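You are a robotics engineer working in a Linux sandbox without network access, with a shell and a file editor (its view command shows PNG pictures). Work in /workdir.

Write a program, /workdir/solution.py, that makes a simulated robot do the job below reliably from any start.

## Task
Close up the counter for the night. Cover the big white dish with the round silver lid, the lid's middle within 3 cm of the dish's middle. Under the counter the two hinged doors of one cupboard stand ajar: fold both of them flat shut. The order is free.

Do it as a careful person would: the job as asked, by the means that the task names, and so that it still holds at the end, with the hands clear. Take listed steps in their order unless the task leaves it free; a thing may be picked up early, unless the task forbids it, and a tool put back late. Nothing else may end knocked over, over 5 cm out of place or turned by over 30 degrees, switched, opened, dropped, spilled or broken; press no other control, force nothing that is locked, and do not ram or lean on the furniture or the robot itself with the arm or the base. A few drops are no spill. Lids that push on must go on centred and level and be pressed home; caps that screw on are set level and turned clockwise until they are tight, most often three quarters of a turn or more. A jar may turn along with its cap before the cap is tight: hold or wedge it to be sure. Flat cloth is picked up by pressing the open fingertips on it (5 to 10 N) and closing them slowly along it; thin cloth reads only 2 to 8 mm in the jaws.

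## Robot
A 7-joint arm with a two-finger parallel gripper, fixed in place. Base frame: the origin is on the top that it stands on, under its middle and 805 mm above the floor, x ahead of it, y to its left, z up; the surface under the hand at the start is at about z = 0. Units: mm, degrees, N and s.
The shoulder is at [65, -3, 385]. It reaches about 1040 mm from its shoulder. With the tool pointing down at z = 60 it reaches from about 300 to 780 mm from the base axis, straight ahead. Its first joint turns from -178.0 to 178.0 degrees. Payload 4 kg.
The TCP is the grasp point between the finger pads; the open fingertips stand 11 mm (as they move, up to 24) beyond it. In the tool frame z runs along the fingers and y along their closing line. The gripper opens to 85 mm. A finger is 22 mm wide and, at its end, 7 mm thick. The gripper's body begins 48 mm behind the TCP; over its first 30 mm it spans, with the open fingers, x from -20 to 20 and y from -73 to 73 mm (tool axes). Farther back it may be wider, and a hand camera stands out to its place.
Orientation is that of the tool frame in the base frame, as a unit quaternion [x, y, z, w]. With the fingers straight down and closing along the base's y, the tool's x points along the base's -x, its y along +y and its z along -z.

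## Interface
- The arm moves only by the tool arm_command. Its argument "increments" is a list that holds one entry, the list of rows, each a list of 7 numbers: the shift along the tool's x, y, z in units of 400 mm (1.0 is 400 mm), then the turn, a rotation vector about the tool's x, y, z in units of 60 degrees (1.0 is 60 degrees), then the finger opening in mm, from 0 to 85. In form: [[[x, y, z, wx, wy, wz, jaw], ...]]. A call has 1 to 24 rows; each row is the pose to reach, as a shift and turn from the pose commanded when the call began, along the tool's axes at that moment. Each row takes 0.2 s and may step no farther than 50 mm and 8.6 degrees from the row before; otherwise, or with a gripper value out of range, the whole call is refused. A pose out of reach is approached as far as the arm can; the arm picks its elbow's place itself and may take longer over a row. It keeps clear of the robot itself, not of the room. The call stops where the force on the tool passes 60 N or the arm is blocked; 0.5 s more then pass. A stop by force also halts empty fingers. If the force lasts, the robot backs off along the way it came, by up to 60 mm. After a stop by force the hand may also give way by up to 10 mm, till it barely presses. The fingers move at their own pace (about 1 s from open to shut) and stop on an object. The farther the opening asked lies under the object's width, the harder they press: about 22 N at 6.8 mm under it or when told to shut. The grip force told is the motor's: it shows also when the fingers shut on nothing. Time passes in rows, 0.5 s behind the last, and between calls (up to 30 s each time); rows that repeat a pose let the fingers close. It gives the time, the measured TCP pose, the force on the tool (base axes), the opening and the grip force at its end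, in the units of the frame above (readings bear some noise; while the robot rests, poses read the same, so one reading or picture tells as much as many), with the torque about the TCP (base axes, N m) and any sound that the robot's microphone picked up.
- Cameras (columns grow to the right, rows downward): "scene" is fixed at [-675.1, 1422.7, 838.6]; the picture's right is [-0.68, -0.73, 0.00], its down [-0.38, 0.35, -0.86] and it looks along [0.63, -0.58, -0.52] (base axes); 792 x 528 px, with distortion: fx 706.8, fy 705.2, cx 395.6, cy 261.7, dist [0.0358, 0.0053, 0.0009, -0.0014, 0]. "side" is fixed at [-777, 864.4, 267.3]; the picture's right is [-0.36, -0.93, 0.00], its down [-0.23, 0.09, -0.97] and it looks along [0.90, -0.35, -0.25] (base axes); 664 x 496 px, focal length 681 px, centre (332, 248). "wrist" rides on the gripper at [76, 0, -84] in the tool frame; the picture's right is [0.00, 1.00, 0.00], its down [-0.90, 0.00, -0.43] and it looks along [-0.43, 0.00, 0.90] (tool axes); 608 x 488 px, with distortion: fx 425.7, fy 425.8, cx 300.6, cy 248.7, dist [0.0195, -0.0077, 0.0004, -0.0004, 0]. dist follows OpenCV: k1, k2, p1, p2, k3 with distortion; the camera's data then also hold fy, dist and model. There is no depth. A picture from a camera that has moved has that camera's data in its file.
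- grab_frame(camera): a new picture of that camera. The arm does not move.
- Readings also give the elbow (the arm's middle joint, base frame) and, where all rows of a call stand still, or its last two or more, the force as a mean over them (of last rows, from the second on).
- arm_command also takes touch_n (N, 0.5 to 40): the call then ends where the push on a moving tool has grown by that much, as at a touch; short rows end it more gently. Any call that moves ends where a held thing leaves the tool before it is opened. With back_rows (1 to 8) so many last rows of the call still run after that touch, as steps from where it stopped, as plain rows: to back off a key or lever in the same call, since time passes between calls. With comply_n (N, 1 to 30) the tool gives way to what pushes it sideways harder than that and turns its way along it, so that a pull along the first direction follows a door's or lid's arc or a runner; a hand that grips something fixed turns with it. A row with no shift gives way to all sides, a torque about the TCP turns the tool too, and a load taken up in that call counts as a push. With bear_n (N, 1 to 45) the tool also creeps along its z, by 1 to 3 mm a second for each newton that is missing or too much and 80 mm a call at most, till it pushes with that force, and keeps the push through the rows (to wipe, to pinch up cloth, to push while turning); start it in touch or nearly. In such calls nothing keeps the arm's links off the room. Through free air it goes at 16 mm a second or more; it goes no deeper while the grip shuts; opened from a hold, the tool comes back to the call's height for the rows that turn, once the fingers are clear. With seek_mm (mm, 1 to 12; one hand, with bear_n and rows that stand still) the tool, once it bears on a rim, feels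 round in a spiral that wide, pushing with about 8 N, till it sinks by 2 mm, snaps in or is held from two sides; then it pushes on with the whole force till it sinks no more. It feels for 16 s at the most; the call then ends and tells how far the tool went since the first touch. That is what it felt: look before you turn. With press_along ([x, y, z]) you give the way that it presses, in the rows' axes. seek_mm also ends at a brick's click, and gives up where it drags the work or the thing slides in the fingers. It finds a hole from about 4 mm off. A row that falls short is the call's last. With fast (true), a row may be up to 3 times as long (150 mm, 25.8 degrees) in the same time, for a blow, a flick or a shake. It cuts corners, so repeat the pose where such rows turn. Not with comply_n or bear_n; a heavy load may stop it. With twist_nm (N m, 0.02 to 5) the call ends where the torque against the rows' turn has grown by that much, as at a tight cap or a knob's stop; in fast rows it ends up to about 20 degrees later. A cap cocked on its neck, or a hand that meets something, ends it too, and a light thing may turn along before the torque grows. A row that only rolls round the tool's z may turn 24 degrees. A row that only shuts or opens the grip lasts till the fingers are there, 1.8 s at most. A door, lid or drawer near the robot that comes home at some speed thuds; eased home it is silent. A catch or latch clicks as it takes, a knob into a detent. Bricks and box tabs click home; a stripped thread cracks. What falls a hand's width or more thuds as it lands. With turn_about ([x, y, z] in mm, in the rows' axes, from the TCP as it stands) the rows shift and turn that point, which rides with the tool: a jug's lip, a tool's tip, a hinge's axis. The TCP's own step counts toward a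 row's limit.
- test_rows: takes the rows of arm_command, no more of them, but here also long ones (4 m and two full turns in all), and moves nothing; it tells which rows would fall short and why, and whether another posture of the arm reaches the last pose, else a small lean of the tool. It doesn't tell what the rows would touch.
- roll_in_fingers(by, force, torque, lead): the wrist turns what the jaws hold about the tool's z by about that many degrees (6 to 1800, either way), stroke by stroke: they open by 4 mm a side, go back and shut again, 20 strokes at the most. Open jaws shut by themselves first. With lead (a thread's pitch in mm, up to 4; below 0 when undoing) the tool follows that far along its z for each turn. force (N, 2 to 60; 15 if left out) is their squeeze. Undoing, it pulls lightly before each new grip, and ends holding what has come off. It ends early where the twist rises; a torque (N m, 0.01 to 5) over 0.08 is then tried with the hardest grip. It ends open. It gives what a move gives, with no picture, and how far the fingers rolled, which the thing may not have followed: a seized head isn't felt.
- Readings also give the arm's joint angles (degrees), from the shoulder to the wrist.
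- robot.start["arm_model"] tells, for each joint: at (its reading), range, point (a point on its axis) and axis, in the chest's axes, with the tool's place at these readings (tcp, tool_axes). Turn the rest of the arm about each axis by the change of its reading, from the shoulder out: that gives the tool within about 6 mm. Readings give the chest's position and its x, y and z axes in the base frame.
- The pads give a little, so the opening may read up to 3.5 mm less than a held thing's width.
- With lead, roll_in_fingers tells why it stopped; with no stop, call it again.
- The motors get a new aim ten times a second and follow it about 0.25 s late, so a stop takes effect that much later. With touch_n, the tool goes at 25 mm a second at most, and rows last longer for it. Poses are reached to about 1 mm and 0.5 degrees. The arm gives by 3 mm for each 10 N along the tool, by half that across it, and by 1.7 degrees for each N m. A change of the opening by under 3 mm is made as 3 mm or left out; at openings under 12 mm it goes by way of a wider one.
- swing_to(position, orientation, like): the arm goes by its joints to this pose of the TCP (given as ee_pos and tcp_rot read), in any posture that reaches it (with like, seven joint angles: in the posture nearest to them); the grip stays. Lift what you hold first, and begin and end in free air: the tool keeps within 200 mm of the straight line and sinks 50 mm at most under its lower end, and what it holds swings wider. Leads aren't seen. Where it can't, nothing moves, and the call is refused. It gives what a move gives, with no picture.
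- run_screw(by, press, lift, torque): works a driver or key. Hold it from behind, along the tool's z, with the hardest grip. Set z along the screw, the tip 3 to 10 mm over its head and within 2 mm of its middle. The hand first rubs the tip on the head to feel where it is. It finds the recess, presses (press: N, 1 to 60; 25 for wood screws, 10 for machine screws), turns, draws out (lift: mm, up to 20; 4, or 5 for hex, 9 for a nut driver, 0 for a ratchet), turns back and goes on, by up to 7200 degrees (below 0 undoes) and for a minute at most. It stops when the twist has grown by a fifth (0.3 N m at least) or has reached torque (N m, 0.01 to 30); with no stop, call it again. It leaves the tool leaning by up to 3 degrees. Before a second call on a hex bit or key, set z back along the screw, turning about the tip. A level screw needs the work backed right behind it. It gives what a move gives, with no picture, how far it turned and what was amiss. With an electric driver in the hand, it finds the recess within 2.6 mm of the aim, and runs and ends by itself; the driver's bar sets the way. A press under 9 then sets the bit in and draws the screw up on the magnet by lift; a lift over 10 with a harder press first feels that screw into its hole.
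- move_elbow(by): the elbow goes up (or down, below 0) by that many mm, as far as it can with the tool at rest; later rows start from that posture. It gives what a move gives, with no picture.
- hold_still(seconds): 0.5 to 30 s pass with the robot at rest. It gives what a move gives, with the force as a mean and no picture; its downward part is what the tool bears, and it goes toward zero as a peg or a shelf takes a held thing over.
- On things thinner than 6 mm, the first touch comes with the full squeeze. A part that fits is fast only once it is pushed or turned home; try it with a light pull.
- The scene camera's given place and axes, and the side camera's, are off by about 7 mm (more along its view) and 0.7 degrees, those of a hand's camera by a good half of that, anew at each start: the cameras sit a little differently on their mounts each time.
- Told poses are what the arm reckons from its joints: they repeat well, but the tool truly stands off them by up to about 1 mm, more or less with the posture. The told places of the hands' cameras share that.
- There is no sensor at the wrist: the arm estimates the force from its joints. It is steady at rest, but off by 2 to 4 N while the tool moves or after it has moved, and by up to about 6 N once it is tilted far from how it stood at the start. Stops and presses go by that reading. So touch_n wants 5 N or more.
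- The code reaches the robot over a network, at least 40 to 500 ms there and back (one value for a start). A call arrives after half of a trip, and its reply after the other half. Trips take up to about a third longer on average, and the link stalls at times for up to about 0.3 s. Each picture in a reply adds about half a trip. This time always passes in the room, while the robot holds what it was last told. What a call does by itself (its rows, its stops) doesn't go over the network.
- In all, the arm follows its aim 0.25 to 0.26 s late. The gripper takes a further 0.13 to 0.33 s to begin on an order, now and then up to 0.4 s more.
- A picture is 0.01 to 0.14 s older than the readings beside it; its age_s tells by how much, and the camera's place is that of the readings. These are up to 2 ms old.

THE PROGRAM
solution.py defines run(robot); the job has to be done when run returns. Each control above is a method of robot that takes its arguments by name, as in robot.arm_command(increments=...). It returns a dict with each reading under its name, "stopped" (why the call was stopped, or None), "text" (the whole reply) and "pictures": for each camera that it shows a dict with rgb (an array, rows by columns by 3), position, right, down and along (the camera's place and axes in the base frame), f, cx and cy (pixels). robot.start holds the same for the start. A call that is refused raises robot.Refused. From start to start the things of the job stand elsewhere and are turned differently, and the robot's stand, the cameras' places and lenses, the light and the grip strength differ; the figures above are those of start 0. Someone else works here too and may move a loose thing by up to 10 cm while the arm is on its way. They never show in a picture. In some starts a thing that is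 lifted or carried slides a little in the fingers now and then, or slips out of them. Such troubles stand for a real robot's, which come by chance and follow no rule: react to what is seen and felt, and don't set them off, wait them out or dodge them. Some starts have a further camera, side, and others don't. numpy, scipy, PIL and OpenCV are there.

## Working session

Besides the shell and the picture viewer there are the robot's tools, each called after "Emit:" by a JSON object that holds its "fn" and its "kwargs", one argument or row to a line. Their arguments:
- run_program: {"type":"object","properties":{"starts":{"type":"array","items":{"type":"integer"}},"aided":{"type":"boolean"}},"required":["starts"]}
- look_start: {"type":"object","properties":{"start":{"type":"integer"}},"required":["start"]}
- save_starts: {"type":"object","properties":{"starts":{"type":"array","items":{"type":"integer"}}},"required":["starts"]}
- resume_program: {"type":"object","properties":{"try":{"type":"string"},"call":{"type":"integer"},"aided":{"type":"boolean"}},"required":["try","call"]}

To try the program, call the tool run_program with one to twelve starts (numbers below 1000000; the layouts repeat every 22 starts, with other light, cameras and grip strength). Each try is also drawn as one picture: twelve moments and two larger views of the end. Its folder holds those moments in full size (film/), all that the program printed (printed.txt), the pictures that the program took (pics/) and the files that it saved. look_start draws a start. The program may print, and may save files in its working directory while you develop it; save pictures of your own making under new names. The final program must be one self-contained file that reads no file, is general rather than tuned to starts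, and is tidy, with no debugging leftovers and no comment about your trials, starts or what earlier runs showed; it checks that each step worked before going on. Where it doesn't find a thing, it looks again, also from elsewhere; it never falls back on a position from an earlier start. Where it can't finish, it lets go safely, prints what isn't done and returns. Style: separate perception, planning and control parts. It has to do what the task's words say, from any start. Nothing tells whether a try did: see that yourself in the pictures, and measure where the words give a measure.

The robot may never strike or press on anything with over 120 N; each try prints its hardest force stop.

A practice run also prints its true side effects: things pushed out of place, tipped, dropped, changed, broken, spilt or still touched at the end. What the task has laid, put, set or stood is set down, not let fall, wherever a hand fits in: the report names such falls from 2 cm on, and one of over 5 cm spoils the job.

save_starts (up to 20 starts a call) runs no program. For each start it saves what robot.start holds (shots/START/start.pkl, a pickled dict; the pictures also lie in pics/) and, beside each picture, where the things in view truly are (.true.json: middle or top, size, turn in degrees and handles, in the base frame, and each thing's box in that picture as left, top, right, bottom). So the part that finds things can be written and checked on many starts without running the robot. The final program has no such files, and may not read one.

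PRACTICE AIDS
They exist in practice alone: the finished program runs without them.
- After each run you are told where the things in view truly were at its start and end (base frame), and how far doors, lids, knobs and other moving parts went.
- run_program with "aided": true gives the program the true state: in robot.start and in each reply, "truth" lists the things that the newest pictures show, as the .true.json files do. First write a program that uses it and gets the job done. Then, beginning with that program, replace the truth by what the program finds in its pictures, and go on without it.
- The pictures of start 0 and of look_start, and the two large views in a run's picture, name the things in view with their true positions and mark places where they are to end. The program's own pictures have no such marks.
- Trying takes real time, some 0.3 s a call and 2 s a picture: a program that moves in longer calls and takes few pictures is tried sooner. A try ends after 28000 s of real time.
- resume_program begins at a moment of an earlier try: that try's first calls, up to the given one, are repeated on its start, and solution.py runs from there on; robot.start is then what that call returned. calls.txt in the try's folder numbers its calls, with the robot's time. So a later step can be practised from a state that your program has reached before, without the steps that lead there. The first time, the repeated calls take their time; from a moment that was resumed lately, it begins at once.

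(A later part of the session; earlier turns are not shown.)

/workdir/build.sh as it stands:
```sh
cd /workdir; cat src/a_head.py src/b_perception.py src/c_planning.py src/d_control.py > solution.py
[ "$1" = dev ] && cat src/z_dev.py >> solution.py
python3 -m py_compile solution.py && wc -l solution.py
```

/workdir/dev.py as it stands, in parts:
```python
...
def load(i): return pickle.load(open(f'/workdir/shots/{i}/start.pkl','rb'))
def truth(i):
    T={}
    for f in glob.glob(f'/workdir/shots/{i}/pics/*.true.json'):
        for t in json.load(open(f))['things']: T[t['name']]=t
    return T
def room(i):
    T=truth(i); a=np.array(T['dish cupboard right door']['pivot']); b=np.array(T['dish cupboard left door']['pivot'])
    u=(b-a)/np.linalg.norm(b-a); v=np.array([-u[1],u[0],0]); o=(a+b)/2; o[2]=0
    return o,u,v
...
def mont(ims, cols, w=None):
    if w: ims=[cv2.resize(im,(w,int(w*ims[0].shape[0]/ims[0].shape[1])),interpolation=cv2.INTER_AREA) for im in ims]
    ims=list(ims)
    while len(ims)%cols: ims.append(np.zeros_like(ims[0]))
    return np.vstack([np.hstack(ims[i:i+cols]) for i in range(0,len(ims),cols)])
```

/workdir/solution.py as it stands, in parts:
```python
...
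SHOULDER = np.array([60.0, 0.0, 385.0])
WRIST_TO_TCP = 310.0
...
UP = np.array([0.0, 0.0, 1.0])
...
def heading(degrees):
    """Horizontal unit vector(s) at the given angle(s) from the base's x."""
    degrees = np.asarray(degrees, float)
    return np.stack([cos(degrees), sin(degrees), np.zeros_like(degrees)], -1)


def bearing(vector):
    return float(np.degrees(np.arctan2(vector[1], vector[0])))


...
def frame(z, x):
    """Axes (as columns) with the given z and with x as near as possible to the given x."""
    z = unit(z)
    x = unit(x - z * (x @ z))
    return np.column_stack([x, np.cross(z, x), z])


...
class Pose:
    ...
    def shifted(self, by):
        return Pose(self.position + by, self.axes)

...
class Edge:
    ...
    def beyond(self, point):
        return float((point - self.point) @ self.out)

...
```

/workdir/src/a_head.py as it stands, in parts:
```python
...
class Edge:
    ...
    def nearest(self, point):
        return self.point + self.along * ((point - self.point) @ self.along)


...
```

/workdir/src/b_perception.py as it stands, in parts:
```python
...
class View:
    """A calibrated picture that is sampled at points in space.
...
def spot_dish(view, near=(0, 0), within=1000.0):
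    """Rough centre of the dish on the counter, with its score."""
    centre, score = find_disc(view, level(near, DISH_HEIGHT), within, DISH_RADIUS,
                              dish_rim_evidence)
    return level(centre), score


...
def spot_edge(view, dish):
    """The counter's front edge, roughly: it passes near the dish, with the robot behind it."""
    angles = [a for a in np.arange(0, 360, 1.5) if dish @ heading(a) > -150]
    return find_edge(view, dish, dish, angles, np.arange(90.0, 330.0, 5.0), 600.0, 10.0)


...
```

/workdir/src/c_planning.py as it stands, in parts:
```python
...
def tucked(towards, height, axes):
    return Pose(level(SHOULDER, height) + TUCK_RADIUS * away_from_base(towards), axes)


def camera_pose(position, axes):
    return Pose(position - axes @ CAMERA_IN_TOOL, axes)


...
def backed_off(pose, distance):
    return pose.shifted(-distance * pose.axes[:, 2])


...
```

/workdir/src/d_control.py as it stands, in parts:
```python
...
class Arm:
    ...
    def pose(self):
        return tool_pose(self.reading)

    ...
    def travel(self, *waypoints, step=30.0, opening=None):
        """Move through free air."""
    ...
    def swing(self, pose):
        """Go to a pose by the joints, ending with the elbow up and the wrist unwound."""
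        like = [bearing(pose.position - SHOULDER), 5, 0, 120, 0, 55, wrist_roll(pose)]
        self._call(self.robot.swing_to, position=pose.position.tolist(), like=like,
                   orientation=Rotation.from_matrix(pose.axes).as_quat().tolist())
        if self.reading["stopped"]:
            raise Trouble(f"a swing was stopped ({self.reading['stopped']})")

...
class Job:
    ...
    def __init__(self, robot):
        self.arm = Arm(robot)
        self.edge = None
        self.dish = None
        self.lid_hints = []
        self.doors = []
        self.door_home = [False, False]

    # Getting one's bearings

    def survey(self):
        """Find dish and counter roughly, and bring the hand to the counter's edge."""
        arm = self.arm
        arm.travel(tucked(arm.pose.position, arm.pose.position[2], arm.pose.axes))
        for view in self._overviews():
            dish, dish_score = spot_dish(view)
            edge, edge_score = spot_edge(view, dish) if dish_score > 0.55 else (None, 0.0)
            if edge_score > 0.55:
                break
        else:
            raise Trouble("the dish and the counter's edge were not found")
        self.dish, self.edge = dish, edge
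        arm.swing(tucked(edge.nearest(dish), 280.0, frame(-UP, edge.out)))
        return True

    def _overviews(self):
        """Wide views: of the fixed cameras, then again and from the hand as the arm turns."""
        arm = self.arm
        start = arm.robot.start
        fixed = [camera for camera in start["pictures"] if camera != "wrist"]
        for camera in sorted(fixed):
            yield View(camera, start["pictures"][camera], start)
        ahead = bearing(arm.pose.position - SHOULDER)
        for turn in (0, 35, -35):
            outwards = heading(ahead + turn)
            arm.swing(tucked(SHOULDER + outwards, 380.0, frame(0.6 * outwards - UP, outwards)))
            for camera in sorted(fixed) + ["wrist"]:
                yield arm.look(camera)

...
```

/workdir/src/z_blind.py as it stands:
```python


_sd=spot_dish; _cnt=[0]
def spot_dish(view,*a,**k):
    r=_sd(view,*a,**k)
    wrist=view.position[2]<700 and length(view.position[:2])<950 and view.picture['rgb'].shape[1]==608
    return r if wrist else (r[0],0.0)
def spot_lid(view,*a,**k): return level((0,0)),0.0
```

```bash
cd /workdir && python3 - <<'EOF'
def sub(path, old, new, n=1):
    s=open(path).read(); assert s.count(old)==n,(path,old,s.count(old)); open(path,'w').write(s.replace(old,new))
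P,C='src/c_planning.py','src/d_control.py'
sub(C,'''            outwards = heading(ahead + turn)
            arm.swing(tucked(SHOULDER + outwards, 380.0, frame(0.6 * outwards - UP, outwards)))
''','''            arm.swing(plan_overview(ahead + turn))
''')
sub(P,'''def camera_pose(position, axes):''','''def plan_overview(direction):
    """A pose with the wrist tucked in and the hand camera looking down ahead of it."""
    outwards = heading(direction)
    wrist = tucked(SHOULDER + outwards, 640.0, frame(0.5 * outwards - UP, outwards))
    return backed_off(wrist, -WRIST_TO_TCP)


def camera_pose(position, axes):''')
EOF
bash build.sh dev && cat src/z_blind.py >> solution.py && python3 -m py_compile solution.py
```

```text
1121 solution.py
```

Emit:
{"fn": "run_program", "kwargs": {
  "starts": [2,10,3],
  "aided": true
}}

```text
start 2: the program ran to its end; ended at 12 s after 12 calls; force stops 0; side effects: none; picture: runs/015_start2/film.png
truly, at the start (base frame, mm): soup pot lid middle [622.0, 580.0, 34.0], turned 135.0 degrees; serving dish middle [357.0, 322.0, 20.0], turned 124.0 degrees; dish cupboard right door middle [240.0, 504.0, -367.0], turned to 15.0 degrees (shut 0.0, open 100.0); dish cupboard left door middle [529.0, 792.0, -367.0], turned to 15.0 degrees (shut 0.0, open 100.0)
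truly, at the end (base frame, mm): soup pot lid middle [622.0, 580.0, 34.0], turned 135.0 degrees; serving dish middle [357.0, 322.0, 20.0], turned 124.0 degrees; dish cupboard right door middle [240.0, 504.0, -367.0], turned to 15.0 degrees (shut 0.0, open 100.0); dish cupboard left door middle [529.0, 792.0, -367.0], turned to 15.0 degrees (shut 0.0, open 100.0)
truly, parts that move: dish cupboard right door turns from 0 (shut) to 100 (open) degrees: 15 at the start, 15 to 15 on the way, 15 at the end; dish cupboard left door turns from 0 (shut) to 100 (open) degrees: 15 at the start, 15 to 15 on the way, 15 at the end
survey: a move was refused (it found no way there; nothing moved)
survey: a move was refused (it found no way there; nothing moved)
Not done: the doors are not both shut.
Not done: the lid is not centred on the dish.

start 10: the program ran to its end; ended at 33 s after 26 calls; force stops 0; side effects: none; picture: runs/015_start10/film.png
truly, at the start (base frame, mm): soup pot lid middle [474.0, -516.0, 34.0], turned 45.0 degrees; serving dish middle [216.0, -251.0, 20.0], turned 34.0 degrees; dish cupboard right door middle [398.0, -134.0, -367.0], turned to 15.0 degrees (shut 0.0, open 100.0); dish cupboard left door middle [686.0, -423.0, -367.0], turned to 15.0 degrees (shut 0.0, open 100.0)
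truly, at the end (base frame, mm): soup pot lid middle [474.0, -516.0, 34.0], turned 45.0 degrees; serving dish middle [216.0, -251.0, 20.0], turned 34.0 degrees; dish cupboard right door middle [398.0, -134.0, -367.0], turned to 15.0 degrees (shut 0.0, open 100.0); dish cupboard left door middle [686.0, -423.0, -367.0], turned to 15.0 degrees (shut 0.0, open 100.0); steel scourer middle [-343.0, -239.0, 7.0], turned 45.0 degrees
truly, parts that move: dish cupboard right door turns from 0 (shut) to 100 (open) degrees: 15 at the start, 15 to 15 on the way, 15 at the end; dish cupboard left door turns from 0 (shut) to 100 (open) degrees: 15 at the start, 15 to 15 on the way, 15 at the end
survey: the dish and the counter's edge were not found
survey: the dish and the counter's edge were not found
Not done: the doors are not both shut.
Not done: the lid is not centred on the dish.

start 3: the program ran to its end; ended at 36 s after 23 calls; force stops 1, the hardest at 61 N; side effects: none; picture: runs/015_start3/film.png
truly, at the start (base frame, mm): soup pot lid middle [800.0, 20.0, 34.0], turned 90.0 degrees; serving dish middle [430.0, 25.0, 20.0], turned 79.0 degrees; dish cupboard right door middle [476.0, 236.0, -367.0], turned to 15.0 degrees (shut 0.0, open 100.0); dish cupboard left door middle [884.0, 237.0, -367.0], turned to 15.0 degrees (shut 0.0, open 100.0); steel scourer middle [191.0, -190.0, 7.0], turned 91.0 degrees
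truly, at the end (base frame, mm): soup pot lid middle [800.0, 20.0, 34.0], turned 90.0 degrees; serving dish middle [430.0, 25.0, 20.0], turned 79.0 degrees; dish cupboard right door middle [476.0, 236.0, -367.0], turned to 15.0 degrees (shut 0.0, open 100.0); dish cupboard left door middle [884.0, 237.0, -367.0], turned to 15.0 degrees (shut 0.0, open 100.0); steel scourer middle [191.0, -190.0, 7.0], turned 91.0 degrees
truly, parts that move: dish cupboard right door turns from 0 (shut) to 100 (open) degrees: 15 at the start, 15 to 15 on the way, 15 at the end; dish cupboard left door turns from 0 (shut) to 100 (open) degrees: 15 at the start, 15 to 15 on the way, 15 at the end
survey: the dish and the counter's edge were not found
survey: a swing was stopped (the force on the tool passed its limit at 61 N (the readings are from after the stop); the commanded pose is now the measured one)
Not done: the doors are not both shut.
Not done: the lid is not centred on the dish.
```

```bash
cd /workdir && for s in 2 10 3; do echo "== $s"; grep -v "scene\|side" runs/015_start$s/log.txt | cut -c1-120 | awk '/^look/{w=1;print;next} /spot_dish/{if(w)print;w=0;next} {print}' | head -16; done; python3 - <<'EOF'
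import sys; sys.path.insert(0,'/workdir')
import dev,numpy as np
B=[]
for i in range(100):
    s=dev.load(i); o,u,v=dev.room(i); p=np.array(s['ee_pos']); d=np.array(dev.truth(i)['serving dish']['centre'])
    B.append((np.degrees(np.arctan2(p@v,p@u)),np.degrees(np.arctan2(p[1],p[0])),np.degrees(np.arctan2(d[1],d[0])),s['joint angles'][0]))
B=np.array(B); print('hand bearing in room',np.percentile(B[:,0],[0,10,50,90,100]).round(),'hand-dish',np.percentile(B[:,1]-B[:,2],[0,10,50,90,100]).round())
EOF
```

```text
== 2
call  2.0 [11, 285, 302] F [1, 1, 0] gap 85.2 q [84, 6, -17, 122, 2, 52, 78] el [70, 42, 803]   
call  7.0 [-13, 423, 362] F [2, 0, 0] gap 85.2 q [88, 4, -12, 118, 2, 32, -1] el [66, 25, 805]   
look 2 wrist
    spot_dish ([-145.0, 455.0, 0.0], 0.31)
call  7.0 [-13, 423, 362] F [2, 0, 0] gap 85.2 q [88, 4, -12, 118, 2, 32, -1] el [66, 25, 805]   
call  9.5 [11, 284, 363] F [4, 1, 1] gap 85.2 q [86, -18, -9, 135, -8, 36, 9] el [57, -131, 785]   
call  11.5 [-14, 422, 363] F [3, 1, 2] gap 85.2 q [94, 3, -6, 118, 1, 32, -1] el [64, 24, 805]   
look 5 wrist
    spot_dish ([-150.0, 450.0, 0.0], 0.31)
call  11.5 [-14, 422, 363] F [3, 1, 2] gap 85.2 q [94, 3, -6, 118, 1, 32, -1] el [64, 24, 805]   
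== 10
call  1.9 [200, -254, 235] F [0, 0, -1] gap 85.1 q [-56, 13, 7, 129, -3, 37, -115] el [111, -83, 794]   
call  8.9 [266, -376, 362] F [0, 2, -1] gap 85.1 q [-65, 3, -4, 118, 0, 32, 0] el [65, -24, 805]   
look 2 wrist
    spot_dish ([190.0, -625.0, 0.0], 0.39)
call  12.5 [445, -189, 362] F [1, 0, 0] gap 85.1 q [-35, 3, -8, 118, 1, 32, 0] el [77, -18, 805]   
look 5 wrist
    spot_dish ([215.0, -250.0, 0.0], 0.31)
call  17.4 [12, -426, 362] F [1, 0, -2] gap 85.1 q [-91, 3, 6, 119, -2, 32, 2] el [54, -23, 805]   
look 8 wrist
    spot_dish ([215.0, -260.0, 0.0], 0.28)
call  20.9 [30, -288, 362] F [0, 0, -2] gap 85.1 q [-107, -18, -7, 136, -6, 36, 7] el [92, 125, 785]   
call  22.9 [15, -427, 363] F [0, 2, -1] gap 85.1 q [-98, 3, -2, 119, 0, 32, 0] el [52, -22, 805]   
look 11 wrist
    spot_dish ([215.0, -260.0, 0.0], 0.28)
call  26.5 [268, -374, 362] F [0, 0, -1] gap 85.1 q [-66, 3, -5, 119, 0, 31, 0] el [65, -23, 805]   
look 14 wrist
== 3
call  1.4 [313, -141, 246] F [2, 1, 1] gap 85.2 q [-8, 12, 25, 129, -8, 40, -141] el [149, -19, 796]   
call  9.7 [434, -209, 362] F [1, -2, 1] gap 85.2 q [-24, 3, 6, 119, -1, 32, 2] el [78, -14, 805]   
look 2 wrist
    spot_dish ([435.0, 25.0, 0.0], 0.54)
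call  13.4 [486, 44, 363] F [1, -2, 0] gap 85.2 q [5, 3, -1, 119, 0, 32, 0] el [83, -3, 805]   
look 5 wrist
    spot_dish ([435.0, 25.0, 0.0], 0.51)
call  18.6 [247, -384, 362] F [6, 6, 0] gap 85.2 q [-54, 2, 10, 120, 0, 30, 0] el [66, -18, 805]   
look 8 wrist
    spot_dish ([210.0, -440.0, 0.0], 0.32)
call  23.2 [188, -262, 364] F [2, -2, -1] gap 85.2 q [-102, -20, -24, 135, -22, 39, 27] el [83, 142, 780]   
call  27.1 [248, -384, 364] F [-2, 4, 1] gap 85.2 q [-72, 3, -8, 120, 1, 30, -1] el [61, -19, 805]   
look 11 wrist
    spot_dish ([205.0, -425.0, 0.0], 0.32)
call  31.3 [435, -208, 363] F [0, -2, 0] gap 85.2 q [-28, 3, 1, 118, 0, 32, 0] el [78, -16, 805]   
look 14 wrist
hand bearing in room [-32. -21.  11.  48.  61.] hand-dish [-29. -17.  15.  50.  64.]
```

```bash
cd /workdir && grep "^call" runs/015_start3/log.txt | tail -2 | cut -c1-140; python3 - <<'EOF'
def sub(path, old, new, n=1):
    s=open(path).read(); assert s.count(old)==n,(path,old,s.count(old)); open(path,'w').write(s.replace(old,new))
P,C='src/c_planning.py','src/d_control.py'
sub(P,'''    """A pose with the wrist tucked in and the hand camera looking down ahead of it."""
    outwards = heading(direction)
    wrist = tucked(SHOULDER + outwards, 640.0, frame(0.5 * outwards - UP, outwards))
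    return backed_off(wrist, -WRIST_TO_TCP)
''','''    """A high pose with the hand tucked in and its camera looking outwards past the fingers."""
    return tucked(SHOULDER + heading(direction), 430.0, frame(-UP, heading(direction + 160)))
''')
sub(C,'''        ahead = bearing(arm.pose.position - SHOULDER)
        for turn in (0, 35, -35):
            arm.swing(plan_overview(ahead + turn))
''','''        for direction in (0, 40, -40):
            arm.swing(plan_overview(direction))
''')
EOF
bash build.sh dev && cat src/z_blind.py >> solution.py && python3 -m py_compile solution.py
```

```text
call  31.3 [435, -208, 363] F [0, -2, 0] gap 85.2 q [-28, 3, 1, 118, 0, 32, 0] el [78, -16, 805]   
call  35.5 [190, -394, 363] F [2, 0, 0] gap 85.6 q [-64, -2, 4, 127, 11, 21, -10] el [51, 7, 805] the force on the tool passed its limit at 
1118 solution.py
```

Emit:
{"fn": "run_program", "kwargs": {
  "starts": [2,10,3],
  "aided": true
}}

```text
start 2: the program ran to its end; ended at 28 s after 26 calls; force stops 0; side effects: none; picture: runs/016_start2/film.png
truly, at the start (base frame, mm): soup pot lid middle [622.0, 580.0, 34.0], turned 135.0 degrees; serving dish middle [357.0, 322.0, 20.0], turned 124.0 degrees; dish cupboard right door middle [240.0, 504.0, -367.0], turned to 15.0 degrees (shut 0.0, open 100.0); dish cupboard left door middle [529.0, 792.0, -367.0], turned to 15.0 degrees (shut 0.0, open 100.0)
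truly, at the end (base frame, mm): soup pot lid middle [622.0, 580.0, 34.0], turned 135.0 degrees; serving dish middle [357.0, 322.0, 20.0], turned 124.0 degrees; dish cupboard right door middle [240.0, 504.0, -367.0], turned to 15.0 degrees (shut 0.0, open 100.0); dish cupboard left door middle [529.0, 792.0, -367.0], turned to 15.0 degrees (shut 0.0, open 100.0); steel scourer middle [331.0, -222.0, 7.0], turned 135.0 degrees
truly, parts that move: dish cupboard right door turns from 0 (shut) to 100 (open) degrees: 15 at the start, 15 to 15 on the way, 15 at the end; dish cupboard left door turns from 0 (shut) to 100 (open) degrees: 15 at the start, 15 to 15 on the way, 15 at the end
survey: the dish and the counter's edge were not found
survey: the dish and the counter's edge were not found
Not done: the doors are not both shut.
Not done: the lid is not centred on the dish.

start 10: the program ran to its end; ended at 128 s after 53 calls; force stops 0; side effects: none; picture: runs/016_start10/film.png
truly, at the start (base frame, mm): soup pot lid middle [474.0, -516.0, 34.0], turned 45.0 degrees; serving dish middle [216.0, -251.0, 20.0], turned 34.0 degrees; dish cupboard right door middle [398.0, -134.0, -367.0], turned to 15.0 degrees (shut 0.0, open 100.0); dish cupboard left door middle [686.0, -423.0, -367.0], turned to 15.0 degrees (shut 0.0, open 100.0)
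truly, at the end (base frame, mm): soup pot lid middle [220.0, -253.0, 61.0], turned 45.0 degrees; serving dish middle [216.0, -251.0, 20.0], turned 34.0 degrees; dish cupboard right door middle [365.0, -174.0, -367.0], turned to -0.0 degrees (shut 0.0, open 100.0); dish cupboard left door middle [646.0, -456.0, -367.0], turned to -0.0 degrees (shut 0.0, open 100.0)
truly, parts that move: dish cupboard right door turns from 0 (shut) to 100 (open) degrees: 15 at the start, -0 to 15 on the way, -0 at the end; dish cupboard left door turns from 0 (shut) to 100 (open) degrees: 15 at the start, 0 to 15 on the way, -0 at the end; order bell knob slides from 0 (shut) to 6 (open) mm: -0 at the start, -0 to -0 on the way, -0 at the end
The lid lies 5 mm from the dish's middle, tilted by 1 degrees.
The doors are shut.
The dish is covered.

start 3: the program ran to its end; ended at 122 s after 47 calls; force stops 0; side effects: none; picture: runs/016_start3/film.png
truly, at the start (base frame, mm): soup pot lid middle [800.0, 20.0, 34.0], turned 90.0 degrees; serving dish middle [430.0, 25.0, 20.0], turned 79.0 degrees; dish cupboard right door middle [476.0, 236.0, -367.0], turned to 15.0 degrees (shut 0.0, open 100.0); dish cupboard left door middle [884.0, 237.0, -367.0], turned to 15.0 degrees (shut 0.0, open 100.0); steel scourer middle [191.0, -190.0, 7.0], turned 91.0 degrees
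truly, at the end (base frame, mm): soup pot lid middle [432.0, 29.0, 61.0], turned 90.0 degrees; serving dish middle [430.0, 25.0, 20.0], turned 79.0 degrees; dish cupboard right door middle [481.0, 185.0, -367.0], turned to -0.0 degrees (shut 0.0, open 100.0); dish cupboard left door middle [879.0, 185.0, -367.0], turned to -0.0 degrees (shut 0.0, open 100.0)
truly, parts that move: dish cupboard right door turns from 0 (shut) to 100 (open) degrees: 15 at the start, -0 to 15 on the way, -0 at the end; dish cupboard left door turns from 0 (shut) to 100 (open) degrees: 15 at the start, 0 to 15 on the way, -0 at the end; order bell knob slides from 0 (shut) to 6 (open) mm: -0 at the start, -0 to -0 on the way, -0 at the end
The lid lies 3 mm from the dish's middle, tilted by 2 degrees.
The doors are shut.
The dish is covered.
```

```bash
cd /workdir && cat > tmp/b.py <<'EOF'
import sys,glob,pickle,numpy as np,cv2
sys.path.insert(0,'/workdir'); exec(open('/workdir/src/a_head.py').read()+open('/workdir/src/b_perception.py').read())
import dev
ims=[]
for s in (2,10,3):
    o,u,v=dev.room(s)
    for f in sorted(glob.glob(f'/workdir/runs/016_start{s}/v_*_wrist.pkl'))[:3 if s!=3 else 1]:
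        d=pickle.load(open(f,'rb')); V=View('wrist',d['pic'],d['last']); p,sc=spot_dish(V); e,se=spot_edge(V,p)
        print(s,f[-14:],p,round(sc,2),round(se,2),None if e is None else (round((e.nearest(o)-o)@v-19),round(bearing(e.out)-bearing(v),1)))
        if s==2: ims.append(d['pic']['rgb'])
cv2.imwrite('/workdir/tmp/m.png',dev.mont(ims,3,330)[...,::-1])
EOF
python3 tmp/b.py
```

```text
2 v_02_wrist.pkl [355. 325.   0.] 0.38 0.14 (-313, -163.5)
2 v_05_wrist.pkl [355. 325.   0.] 0.83 0.27 (12, 0.0)
2 v_08_wrist.pkl [ 635. -710.    0.] 0.51 0.14 (-55, -87.0)
10 v_02_wrist.pkl [ 210. -245.    0.] 0.5 0.48 (-2, 0.0)
10 v_05_wrist.pkl [710. 175.   0.] 0.44 0.29 (203, 66.0)
10 v_08_wrist.pkl [ 215. -245.    0.] 0.97 0.63 (2, 0.0)
3 v_02_wrist.pkl [425.  30.   0.] 0.88 0.26 (68, 12.0)
```

View /workdir/tmp/m.png

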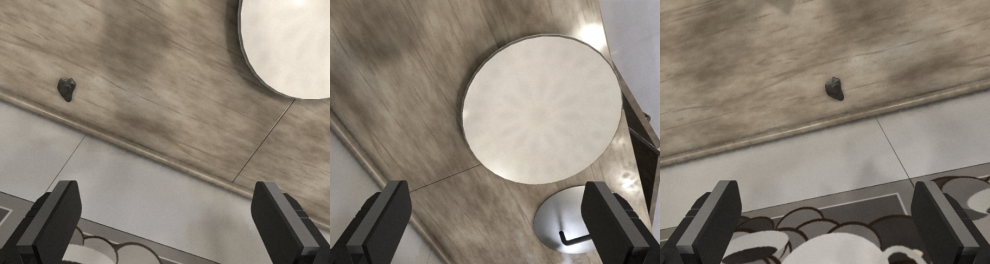

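```bash
cd /workdir && python3 - <<'EOF'
def sub(path, old, new, n=1):
    s=open(path).read(); assert s.count(old)==n,(path,old,s.count(old)); open(path,'w').write(s.replace(old,new))
C='src/d_control.py'
sub(C,'''        for view in self._overviews():
            dish, dish_score = spot_dish(view)
            edge, edge_score = spot_edge(view, dish) if dish_score > 0.55 else (None, 0.0)
            if edge_score > 0.55:
                break
''','''        dish = None
        for view in self._overviews():
            spot, score = spot_dish(view)
            dish = spot if score > 0.6 else dish
            edge, score = (None, 0.0) if dish is None else spot_edge(view, dish)
            if score > 0.55:
                break
''')
sub(C,"for direction in (0, 40, -40):","for direction in (0, 40, 80, -40):")
EOF
bash build.sh dev && cat src/z_blind.py >> solution.py && python3 -m py_compile solution.py
```

```text
1120 solution.py
```

Emit:
{"fn": "run_program", "kwargs": {
  "starts": [2,4],
  "aided": true
}}

```text
start 2: the program ran to its end; ended at 111 s after 51 calls; force stops 0; side effects: none; picture: runs/017_start2/film.png
truly, at the start (base frame, mm): soup pot lid middle [622.0, 580.0, 34.0], turned 135.0 degrees; serving dish middle [357.0, 322.0, 20.0], turned 124.0 degrees; dish cupboard right door middle [240.0, 504.0, -367.0], turned to 15.0 degrees (shut 0.0, open 100.0); dish cupboard left door middle [529.0, 792.0, -367.0], turned to 15.0 degrees (shut 0.0, open 100.0)
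truly, at the end (base frame, mm): soup pot lid middle [359.0, 327.0, 61.0], turned 136.0 degrees; serving dish middle [357.0, 322.0, 20.0], turned 124.0 degrees; dish cupboard right door middle [280.0, 471.0, -367.0], turned to -0.0 degrees (shut 0.0, open 100.0); dish cupboard left door middle [562.0, 753.0, -367.0], turned to -0.0 degrees (shut 0.0, open 100.0)
truly, parts that move: dish cupboard right door turns from 0 (shut) to 100 (open) degrees: 15 at the start, -0 to 15 on the way, -0 at the end; dish cupboard left door turns from 0 (shut) to 100 (open) degrees: 15 at the start, -0 to 15 on the way, -0 at the end; order bell knob slides from 0 (shut) to 6 (open) mm: -0 at the start, -0 to -0 on the way, -0 at the end
The lid lies 6 mm from the dish's middle, tilted by 1 degrees.
The doors are shut.
The dish is covered.

start 4: the program ran to its end; ended at 103 s after 45 calls; force stops 0; side effects: none; picture: runs/017_start4/film.png
truly, at the start (base frame, mm): soup pot lid middle [750.0, -30.0, 34.0], turned 90.0 degrees; serving dish middle [380.0, -25.0, 20.0], turned 79.0 degrees; dish cupboard right door middle [426.0, 186.0, -367.0], turned to 15.0 degrees (shut 0.0, open 100.0); dish cupboard left door middle [834.0, 187.0, -367.0], turned to 15.0 degrees (shut 0.0, open 100.0)
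truly, at the end (base frame, mm): soup pot lid middle [385.0, -24.0, 61.0], turned 90.0 degrees; serving dish middle [380.0, -25.0, 20.0], turned 79.0 degrees; dish cupboard right door middle [431.0, 135.0, -367.0], turned to -0.0 degrees (shut 0.0, open 100.0); dish cupboard left door middle [829.0, 135.0, -367.0], turned to -0.0 degrees (shut 0.0, open 100.0)
truly, parts that move: dish cupboard right door turns from 0 (shut) to 100 (open) degrees: 15 at the start, -0 to 15 on the way, -0 at the end; dish cupboard left door turns from 0 (shut) to 100 (open) degrees: 15 at the start, -0 to 15 on the way, -0 at the end; order bell knob slides from 0 (shut) to 6 (open) mm: -0 at the start, -0 to -0 on the way, -0 at the end
The lid lies 5 mm from the dish's middle, tilted by 1 degrees.
The doors are shut.
The dish is covered.
```

```bash
cd /workdir && bash build.sh && python3 -m pyflakes solution.py 2>/dev/null; awk 'length>105{print FILENAME": "FNR": "length}' solution.py; grep -n "open(\|pickle\|truth\|_LOG\|import " solution.py; python3 - <<'EOF'
import re,ast
s=open('/workdir/solution.py').read(); t=ast.parse(s)
names=[n.name for n in ast.walk(t) if isinstance(n,(ast.FunctionDef,ast.ClassDef))]+[x.id for n in t.body if isinstance(n,ast.Assign) for x in n.targets]
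print('unused:',[n for n in names if len(re.findall(r'\b'+n+r'\b',s))<2]); print('blank runs:',len(re.findall(r'\n{4,}',s)))
EOF
sed -n '/^class Job/,/def _find_dish/p' solution.py
```

```text
1096 solution.py
solution.py: 873: 107
5:from dataclasses import dataclass
7:import cv2
8:import numpy as np
9:from scipy.ndimage import gaussian_filter, maximum_filter
10:from scipy.optimize import least_squares
11:from scipy.spatial.transform import Rotation
unused: []
blank runs: 0
class Job:
    """The steps of the task, each checked and tried again where it did not work."""

    def __init__(self, robot):
        self.arm = Arm(robot)
        self.edge = None
        self.dish = None
        self.lid_hints = []
        self.doors = []
        self.door_home = [False, False]

    # Getting one's bearings

    def survey(self):
        """Find dish and counter roughly, and bring the hand to the counter's edge."""
        arm = self.arm
        arm.travel(tucked(arm.pose.position, arm.pose.position[2], arm.pose.axes))
        dish = None
        for view in self._overviews():
            spot, score = spot_dish(view)
            dish = spot if score > 0.6 else dish
            edge, score = (None, 0.0) if dish is None else spot_edge(view, dish)
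            if score > 0.55:
                break
        else:
            raise Trouble("the dish and the counter's edge were not found")
        self.dish, self.edge = dish, edge
        arm.swing(tucked(edge.nearest(dish), 280.0, frame(-UP, edge.out)))
        return True

    def _overviews(self):
        """Wide views: of the fixed cameras, then again and from the hand as the arm turns."""
        arm = self.arm
        start = arm.robot.start
        fixed = [camera for camera in start["pictures"] if camera != "wrist"]
        for camera in sorted(fixed):
            yield View(camera, start["pictures"][camera], start)
        for direction in (0, 40, 80, -40):
            arm.swing(plan_overview(direction))
            for camera in sorted(fixed) + ["wrist"]:
                yield arm.look(camera)

    def withdraw(self):
        """Let go of whatever is held, on something, and raise the hand clear."""
        arm = self.arm
        if arm.holds_handle:
            self._lower_till_borne(HANDLE_HEIGHT)
            arm.set_fingers(45.0)
        if self.edge is not None and arm.pose.position[2] < 0:
            arm.travel(arm.pose.shifted(max(0, 110 - self.edge.beyond(arm.pose.position)) * self.edge.out))
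        elif arm.pose.position[2] < 150:
            if arm.opening == 0:
                arm.set_fingers(30.0)
            arm.travel(backed_off(arm.pose, 60), step=15)
        arm.rise_to(180.0)

    def attempt(self, step, *arguments, times):
        """Repeat a step till it reports that its part of the task is done."""
        for _ in range(times):
            try:
                if step(*arguments):
                    return True
            except Trouble as trouble:
                print(f"{step.__name__.strip('_')}: {trouble}")
                try:
                    self.withdraw()
                except Trouble as second:
                    print(f"withdrawing: {second}")
        return False

    # The doors

    def shut_doors(self):
        """Push each door that is not yet home, then look whether one still stands out."""
        if not self.doors:
            self.doors = self._find_doors()
        for k, door in enumerate(self.doors):
            if not self.door_home[k]:
                self.door_home[k] = self.attempt(self._push_shut, door, times=1)
        for seen in self._doors_seen_above(self.doors[0].shut_end):
            for k, door in enumerate(self.doors):
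                if length(seen.hinge - door.hinge) < 50:
                    door.angle, self.door_home[k] = seen.angle, False
        return all(self.door_home)

    def _doors_seen_above(self, point):
        view = self.arm.look_from(plan_edge_look(point, self.edge))
        self.edge = measure_edge(view, self.dish, self.edge, 40.0) or self.edge
        return find_doors(view, self.edge)

    def _find_doors(self):
        """Look down past the counter's edge, at one place after another within reach."""
        ahead = ahead_along(self.edge, self.dish)
        for distance in (540.0, 330.0, 750.0):
            view = self.arm.look_from(plan_edge_look(SHOULDER + distance * ahead, self.edge))
            edge = measure_edge(view, self.dish, self.edge, 140.0)
            if edge is None:
                continue
            self.edge = edge
            doors = find_doors(view, edge) or self._doors_seen_above(view.position)
            if doors:
                doors = self._doors_seen_above(np.mean([door.shut_end for door in doors], axis=0))
            if doors:
                return pair_of(doors)
        raise Trouble("no door was seen ajar")

    def _push_shut(self, door):
        """Swing a door to with the shut fingers and press it till its catch has clicked."""
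        arm, edge = self.arm, self.edge
        front, *swing = plan_push(door, edge)
        arm.travel(front.shifted(170 * UP), front.shifted(75 * UP), opening=0.0)
        if arm.feel(front, force=15, step=8):
            raise Trouble("the hand met something in front of the door")
        arm.heard_click = False
        arm.feel(*swing, force=20, step=6)
        for force in (12, 26, 40):
            arm.feel(arm.pose.shifted(-(40 + force) * edge.out), force=force, step=2)
            if arm.heard_click:
                break
        stand_off = edge.beyond(arm.pose.place(SHUT_FINGERTIP)) + OVERHANG
        home = arm.heard_click or stand_off < 8
        arm.travel(swing[-1].shifted(15 * edge.out), front, front.shifted(170 * UP))
        return home

    # The lid

    def cover_dish(self):
        """Lay the lid on the dish and look whether it lies centred and level there."""
        self._lid_by_dish()
        dish_in_scene = self._dish_in_scene(self.dish, 200.0)
        self._put_lid(self._take_lid(), dish_in_scene)
        lid = self._lid_by_dish()
        if lid is None:
            raise Trouble("the lid is not seen on the dish")
        offset, tilt = length(lid_middle(lid) - self.dish), lid_tilt(lid)
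        print(f"The lid lies {offset:.0f} mm from the dish's middle, tilted by {tilt:.0f} degrees.")
        return offset < PLACED_WITHIN and tilt < 6

    def _lid_by_dish(self):
        """Measure the dish afresh; gives the lid if the same view shows it."""
        view = self._find_dish()
        lid = measure_lid(view, self.dish)
        if lid is not None:
            self.lid_hints = [lid_middle(lid)]
        return lid

    def _find_dish(self):
```

```bash
cd /workdir && python3 - <<'EOF'
p='/workdir/src/d_control.py'; s=open(p).read()
old='''            arm.travel(arm.pose.shifted(max(0, 110 - self.edge.beyond(arm.pose.position)) * self.edge.out))
'''
new='''            retreat = max(0, 110 - self.edge.beyond(arm.pose.position))
            arm.travel(arm.pose.shifted(retreat * self.edge.out))
'''
assert old in s; open(p,'w').write(s.replace(old,new))
EOF
bash build.sh && md5sum solution.py && cp solution.py solution_clean_018.py
```

```text
1097 solution.py
8e7e676b3b2baf5dd0b0751cb2d20633  solution.py
```

Emit:
{"fn": "run_program", "kwargs": {
  "starts": [220,1213,2312,3303,4413,5507,6615,7712,8821,9924,11019,12130]
}}

```text
start 220: the program ran to its end; ended at 100 s after 43 calls; force stops 0; side effects: none; picture: runs/018_start220/film.png
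truly, at the start (base frame, mm): soup pot lid middle [622.0, 580.0, 34.0], turned 135.0 degrees; serving dish middle [357.0, 322.0, 20.0], turned 124.0 degrees; dish cupboard right door middle [240.0, 504.0, -367.0], turned to 15.0 degrees (shut 0.0, open 100.0); dish cupboard left door middle [529.0, 792.0, -367.0], turned to 15.0 degrees (shut 0.0, open 100.0)
truly, at the end (base frame, mm): soup pot lid middle [354.0, 320.0, 61.0], turned 135.0 degrees; serving dish middle [357.0, 322.0, 20.0], turned 124.0 degrees; dish cupboard right door middle [280.0, 471.0, -367.0], turned to -0.0 degrees (shut 0.0, open 100.0); dish cupboard left door middle [562.0, 753.0, -367.0], turned to 0.0 degrees (shut 0.0, open 100.0)
truly, parts that move: dish cupboard right door turns from 0 (shut) to 100 (open) degrees: 15 at the start, -0 to 15 on the way, -0 at the end; dish cupboard left door turns from 0 (shut) to 100 (open) degrees: 15 at the start, 0 to 15 on the way, 0 at the end; order bell knob slides from 0 (shut) to 6 (open) mm: -0 at the start, -0 to -0 on the way, -0 at the end
The lid lies 2 mm from the dish's middle, tilted by 2 degrees.
The doors are shut.
The dish is covered.

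start 1213: the program ran to its end; ended at 109 s after 41 calls; force stops 0; side effects: none; picture: runs/018_start1213/film.png
truly, at the start (base frame, mm): soup pot lid middle [800.0, 20.0, 34.0], turned 90.0 degrees; serving dish middle [430.0, 25.0, 20.0], turned 79.0 degrees; dish cupboard right door middle [476.0, 236.0, -367.0], turned to 15.0 degrees (shut 0.0, open 100.0); dish cupboard left door middle [884.0, 237.0, -367.0], turned to 15.0 degrees (shut 0.0, open 100.0)
truly, at the end (base frame, mm): soup pot lid middle [432.0, 27.0, 61.0], turned 90.0 degrees; serving dish middle [430.0, 25.0, 20.0], turned 79.0 degrees; dish cupboard right door middle [481.0, 185.0, -367.0], turned to -0.0 degrees (shut 0.0, open 100.0); dish cupboard left door middle [879.0, 185.0, -367.0], turned to -0.0 degrees (shut 0.0, open 100.0)
truly, parts that move: dish cupboard right door turns from 0 (shut) to 100 (open) degrees: 15 at the start, -0 to 15 on the way, -0 at the end; dish cupboard left door turns from 0 (shut) to 100 (open) degrees: 15 at the start, -0 to 15 on the way, -0 at the end; order bell knob slides from 0 (shut) to 6 (open) mm: -0 at the start, -0 to -0 on the way, -0 at the end
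The lid lies 2 mm from the dish's middle, tilted by 1 degrees.
The doors are shut.
The dish is covered.

start 2312: the program ran to its end; ended at 96 s after 42 calls; force stops 0; side effects: none; picture: runs/018_start2312/film.png
truly, at the start (base frame, mm): soup pot lid middle [622.0, 580.0, 34.0], turned 135.0 degrees; serving dish middle [357.0, 322.0, 20.0], turned 124.0 degrees; dish cupboard right door middle [240.0, 504.0, -367.0], turned to 15.0 degrees (shut 0.0, open 100.0); dish cupboard left door middle [529.0, 792.0, -367.0], turned to 15.0 degrees (shut 0.0, open 100.0)
truly, at the end (base frame, mm): soup pot lid middle [360.0, 325.0, 61.0], turned 134.0 degrees; serving dish middle [357.0, 322.0, 20.0], turned 124.0 degrees; dish cupboard right door middle [280.0, 471.0, -367.0], turned to -0.0 degrees (shut 0.0, open 100.0); dish cupboard left door middle [562.0, 753.0, -367.0], turned to -0.0 degrees (shut 0.0, open 100.0)
truly, parts that move: dish cupboard right door turns from 0 (shut) to 100 (open) degrees: 15 at the start, -0 to 15 on the way, -0 at the end; dish cupboard left door turns from 0 (shut) to 100 (open) degrees: 15 at the start, -0 to 15 on the way, -0 at the end; order bell knob slides from 0 (shut) to 6 (open) mm: -0 at the start, -0 to -0 on the way, -0 at the end
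The lid lies 3 mm from the dish's middle, tilted by 1 degrees.
The doors are shut.
The dish is covered.

start 3303: the program ran to its end; ended at 98 s after 40 calls; force stops 0; side effects: none; picture: runs/018_start3303/film.png
truly, at the start (base frame, mm): soup pot lid middle [800.0, 20.0, 34.0], turned 90.0 degrees; serving dish middle [430.0, 25.0, 20.0], turned 79.0 degrees; dish cupboard right door middle [476.0, 236.0, -367.0], turned to 15.0 degrees (shut 0.0, open 100.0); dish cupboard left door middle [884.0, 236.0, -367.0], turned to 15.0 degrees (shut 0.0, open 100.0)
truly, at the end (base frame, mm): soup pot lid middle [434.0, 24.0, 61.0], turned 90.0 degrees; serving dish middle [430.0, 25.0, 20.0], turned 79.0 degrees; dish cupboard right door middle [481.0, 185.0, -367.0], turned to -0.0 degrees (shut 0.0, open 100.0); dish cupboard left door middle [879.0, 185.0, -367.0], turned to -0.0 degrees (shut 0.0, open 100.0)
truly, parts that move: dish cupboard right door turns from 0 (shut) to 100 (open) degrees: 15 at the start, 0 to 15 on the way, -0 at the end; dish cupboard left door turns from 0 (shut) to 100 (open) degrees: 15 at the start, -0 to 15 on the way, -0 at the end; order bell knob slides from 0 (shut) to 6 (open) mm: -0 at the start, -0 to -0 on the way, -0 at the end
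The lid lies 4 mm from the dish's middle, tilted by 0 degrees.
The doors are shut.
The dish is covered.

start 4413: the program ran to its end; ended at 103 s after 41 calls; force stops 0; side effects: none; picture: runs/018_start4413/film.png
truly, at the start (base frame, mm): soup pot lid middle [800.0, -30.0, 34.0], turned 90.0 degrees; serving dish middle [430.0, -25.0, 20.0], turned 79.0 degrees; dish cupboard right door middle [476.0, 186.0, -367.0], turned to 15.0 degrees (shut 0.0, open 100.0); dish cupboard left door middle [884.0, 187.0, -367.0], turned to 15.0 degrees (shut 0.0, open 100.0)
truly, at the end (base frame, mm): soup pot lid middle [432.0, -23.0, 61.0], turned 91.0 degrees; serving dish middle [430.0, -25.0, 20.0], turned 79.0 degrees; dish cupboard right door middle [481.0, 135.0, -367.0], turned to -0.0 degrees (shut 0.0, open 100.0); dish cupboard left door middle [879.0, 135.0, -367.0], turned to -0.0 degrees (shut 0.0, open 100.0)
truly, parts that move: dish cupboard right door turns from 0 (shut) to 100 (open) degrees: 15 at the start, -0 to 15 on the way, -0 at the end; dish cupboard left door turns from 0 (shut) to 100 (open) degrees: 15 at the start, -0 to 15 on the way, -0 at the end; order bell knob slides from 0 (shut) to 6 (open) mm: -0 at the start, -0 to -0 on the way, -0 at the end
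The lid lies 3 mm from the dish's middle, tilted by 1 degrees.
The doors are shut.
The dish is covered.

start 5507: the program ran to its end; ended at 98 s after 41 calls; force stops 0; side effects: none; picture: runs/018_start5507/film.png
truly, at the start (base frame, mm): soup pot lid middle [750.0, -30.0, 34.0], turned 90.0 degrees; serving dish middle [380.0, -25.0, 20.0], turned 79.0 degrees; dish cupboard right door middle [426.0, 186.0, -367.0], turned to 15.0 degrees (shut 0.0, open 100.0); dish cupboard left door middle [834.0, 187.0, -367.0], turned to 15.0 degrees (shut 0.0, open 100.0)
truly, at the end (base frame, mm): soup pot lid middle [382.0, -23.0, 61.0], turned 91.0 degrees; serving dish middle [380.0, -25.0, 20.0], turned 79.0 degrees; dish cupboard right door middle [431.0, 135.0, -367.0], turned to -0.0 degrees (shut 0.0, open 100.0); dish cupboard left door middle [829.0, 135.0, -367.0], turned to -0.0 degrees (shut 0.0, open 100.0)
truly, parts that move: dish cupboard right door turns from 0 (shut) to 100 (open) degrees: 15 at the start, -0 to 15 on the way, -0 at the end; dish cupboard left door turns from 0 (shut) to 100 (open) degrees: 15 at the start, -0 to 15 on the way, -0 at the end; order bell knob slides from 0 (shut) to 6 (open) mm: -0 at the start, -0 to -0 on the way, -0 at the end
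The lid lies 3 mm from the dish's middle, tilted by 1 degrees.
The doors are shut.
The dish is covered.

start 6615: the program ran to its end; ended at 99 s after 41 calls; force stops 0; side effects: none; picture: runs/018_start6615/film.png
truly, at the start (base frame, mm): soup pot lid middle [750.0, -30.0, 34.0], turned 90.0 degrees; serving dish middle [380.0, -25.0, 20.0], turned 79.0 degrees; dish cupboard right door middle [426.0, 186.0, -367.0], turned to 15.0 degrees (shut 0.0, open 100.0); dish cupboard left door middle [834.0, 187.0, -367.0], turned to 15.0 degrees (shut 0.0, open 100.0)
truly, at the end (base frame, mm): soup pot lid middle [384.0, -25.0, 61.0], turned 90.0 degrees; serving dish middle [380.0, -25.0, 20.0], turned 79.0 degrees; dish cupboard right door middle [431.0, 135.0, -367.0], turned to -0.0 degrees (shut 0.0, open 100.0); dish cupboard left door middle [829.0, 135.0, -367.0], turned to -0.0 degrees (shut 0.0, open 100.0)
truly, parts that move: dish cupboard right door turns from 0 (shut) to 100 (open) degrees: 15 at the start, -0 to 15 on the way, -0 at the end; dish cupboard left door turns from 0 (shut) to 100 (open) degrees: 15 at the start, -0 to 15 on the way, -0 at the end; order bell knob slides from 0 (shut) to 6 (open) mm: -0 at the start, -0 to -0 on the way, -0 at the end
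The lid lies 4 mm from the dish's middle, tilted by 1 degrees.
The doors are shut.
The dish is covered.

start 7712: the program ran to its end; ended at 267 s after 151 calls; force stops 0; side effects: white dish was pushed out of place; soup pot lid was dropped, not set down; soup pot lid was let fall 7 cm into its place; picture: runs/018_start7712/film.png
truly, at the start (base frame, mm): soup pot lid middle [850.0, -30.0, 34.0], turned 90.0 degrees; serving dish middle [480.0, -25.0, 20.0], turned 79.0 degrees; dish cupboard right door middle [526.0, 186.0, -367.0], turned to 15.0 degrees (shut 0.0, open 100.0); dish cupboard left door middle [934.0, 187.0, -367.0], turned to 15.0 degrees (shut 0.0, open 100.0)
truly, at the end (base frame, mm): soup pot lid middle [466.0, -36.0, 34.0], turned 93.0 degrees; serving dish middle [275.0, -43.0, 27.0], turned 82.0 degrees; dish cupboard right door middle [531.0, 135.0, -367.0], turned to -0.0 degrees (shut 0.0, open 100.0); dish cupboard left door middle [929.0, 135.0, -367.0], turned to -0.0 degrees (shut 0.0, open 100.0); steel scourer middle [76.0, -141.0, 7.0], turned 91.0 degrees
truly, parts that move: dish cupboard right door turns from 0 (shut) to 100 (open) degrees: 15 at the start, -0 to 15 on the way, -0 at the end; dish cupboard left door turns from 0 (shut) to 100 (open) degrees: 15 at the start, 0 to 15 on the way, -0 at the end; order bell knob slides from 0 (shut) to 6 (open) mm: -0 at the start, -0 to -0 on the way, -0 at the end
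cover_dish: the handle is no longer where it was seen
cover_dish: the lid is not seen on the dish
cover_dish: a move was stopped (stopped in row 5: the held thing left the tool; the commanded pose is now the measured one)
cover_dish: a move was stopped (stopped in row 13: the arm was blocked; the commanded pose is now the measured one)
cover_dish: the fingers did not close on the handle
cover_dish: the fingers did not close on the handle
cover_dish: the fingers did not close on the handle
cover_dish: the fingers did not close on the handle
The doors are shut.
Not done: the lid is not centred on the dish.

start 8821: the program ran to its end; ended at 104 s after 40 calls; force stops 0; side effects: none; picture: runs/018_start8821/film.png
truly, at the start (base frame, mm): soup pot lid middle [509.0, -552.0, 34.0], turned 45.0 degrees; serving dish middle [251.0, -286.0, 20.0], turned 34.0 degrees; dish cupboard right door middle [433.0, -170.0, -367.0], turned to 15.0 degrees (shut 0.0, open 100.0); dish cupboard left door middle [721.0, -458.0, -367.0], turned to 15.0 degrees (shut 0.0, open 100.0)
truly, at the end (base frame, mm): soup pot lid middle [253.0, -285.0, 61.0], turned 45.0 degrees; serving dish middle [251.0, -286.0, 20.0], turned 34.0 degrees; dish cupboard right door middle [400.0, -209.0, -367.0], turned to -0.0 degrees (shut 0.0, open 100.0); dish cupboard left door middle [682.0, -491.0, -367.0], turned to -0.0 degrees (shut 0.0, open 100.0)
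truly, parts that move: dish cupboard right door turns from 0 (shut) to 100 (open) degrees: 15 at the start, -0 to 15 on the way, -0 at the end; dish cupboard left door turns from 0 (shut) to 100 (open) degrees: 15 at the start, -0 to 15 on the way, -0 at the end; order bell knob slides from 0 (shut) to 6 (open) mm: -0 at the start, -0 to -0 on the way, -0 at the end
The lid lies 1 mm from the dish's middle, tilted by 1 degrees.
The doors are shut.
The dish is covered.

start 9924: the program ran to its end; ended at 133 s after 68 calls; force stops 0; side effects: none; picture: runs/018_start9924/film.png
truly, at the start (base frame, mm): soup pot lid middle [622.0, 580.0, 34.0], turned 135.0 degrees; serving dish middle [357.0, 322.0, 20.0], turned 124.0 degrees; dish cupboard right door middle [240.0, 504.0, -367.0], turned to 15.0 degrees (shut 0.0, open 100.0); dish cupboard left door middle [529.0, 792.0, -367.0], turned to 15.0 degrees (shut 0.0, open 100.0)
truly, at the end (base frame, mm): soup pot lid middle [358.0, 330.0, 62.0], turned 138.0 degrees; serving dish middle [357.0, 322.0, 20.0], turned 124.0 degrees; dish cupboard right door middle [280.0, 471.0, -367.0], turned to -0.0 degrees (shut 0.0, open 100.0); dish cupboard left door middle [562.0, 753.0, -367.0], turned to -0.0 degrees (shut 0.0, open 100.0)
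truly, parts that move: dish cupboard right door turns from 0 (shut) to 100 (open) degrees: 15 at the start, -0 to 15 on the way, -0 at the end; dish cupboard left door turns from 0 (shut) to 100 (open) degrees: 15 at the start, -0 to 15 on the way, -0 at the end; order bell knob slides from 0 (shut) to 6 (open) mm: -0 at the start, -0 to -0 on the way, -0 at the end
cover_dish: the handle is no longer where it was seen
cover_dish: a move was stopped (stopped in row 11: the held thing left the tool; the commanded pose is now the measured one)
The lid lies 7 mm from the dish's middle, tilted by 2 degrees.
The doors are shut.
The dish is covered.

start 11019: the program ran to its end; ended at 139 s after 55 calls; force stops 0; side effects: none; picture: runs/018_start11019/film.png
truly, at the start (base frame, mm): soup pot lid middle [800.0, -30.0, 34.0], turned 90.0 degrees; serving dish middle [430.0, -25.0, 20.0], turned 79.0 degrees; dish cupboard right door middle [476.0, 186.0, -367.0], turned to 15.0 degrees (shut 0.0, open 100.0); dish cupboard left door middle [884.0, 187.0, -367.0], turned to 15.0 degrees (shut 0.0, open 100.0)
truly, at the end (base frame, mm): soup pot lid middle [435.0, -23.0, 61.0], turned 91.0 degrees; serving dish middle [430.0, -25.0, 20.0], turned 79.0 degrees; dish cupboard right door middle [481.0, 135.0, -367.0], turned to -0.0 degrees (shut 0.0, open 100.0); dish cupboard left door middle [879.0, 135.0, -367.0], turned to -0.0 degrees (shut 0.0, open 100.0)
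truly, parts that move: dish cupboard right door turns from 0 (shut) to 100 (open) degrees: 15 at the start, -0 to 15 on the way, -0 at the end; dish cupboard left door turns from 0 (shut) to 100 (open) degrees: 15 at the start, -0 to 15 on the way, -0 at the end; order bell knob slides from 0 (shut) to 6 (open) mm: -0 at the start, -0 to -0 on the way, -0 at the end
cover_dish: a move was stopped (stopped in row 8: the held thing left the tool; the commanded pose is now the measured one)
The lid lies 5 mm from the dish's middle, tilted by 1 degrees.
The doors are shut.
The dish is covered.

start 12130: the program ran to its end; ended at 122 s after 52 calls; force stops 0; side effects: none; picture: runs/018_start12130/film.png
truly, at the start (base frame, mm): soup pot lid middle [800.0, -30.0, 34.0], turned 90.0 degrees; serving dish middle [430.0, -25.0, 20.0], turned 79.0 degrees; dish cupboard right door middle [476.0, 186.0, -367.0], turned to 15.0 degrees (shut 0.0, open 100.0); dish cupboard left door middle [884.0, 187.0, -367.0], turned to 15.0 degrees (shut 0.0, open 100.0)
truly, at the end (base frame, mm): soup pot lid middle [431.0, -23.0, 61.0], turned 91.0 degrees; serving dish middle [430.0, -25.0, 20.0], turned 79.0 degrees; dish cupboard right door middle [481.0, 135.0, -367.0], turned to -0.0 degrees (shut 0.0, open 100.0); dish cupboard left door middle [879.0, 135.0, -367.0], turned to -0.0 degrees (shut 0.0, open 100.0)
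truly, parts that move: dish cupboard right door turns from 0 (shut) to 100 (open) degrees: 15 at the start, -0 to 15 on the way, -0 at the end; dish cupboard left door turns from 0 (shut) to 100 (open) degrees: 15 at the start, -0 to 15 on the way, -0 at the end; order bell knob slides from 0 (shut) to 6 (open) mm: -0 at the start, -0 to -0 on the way, -0 at the end
cover_dish: the handle is no longer where it was seen
The lid lies 1 mm from the dish's middle, tilted by 1 degrees.
The doors are shut.
The dish is covered.
```

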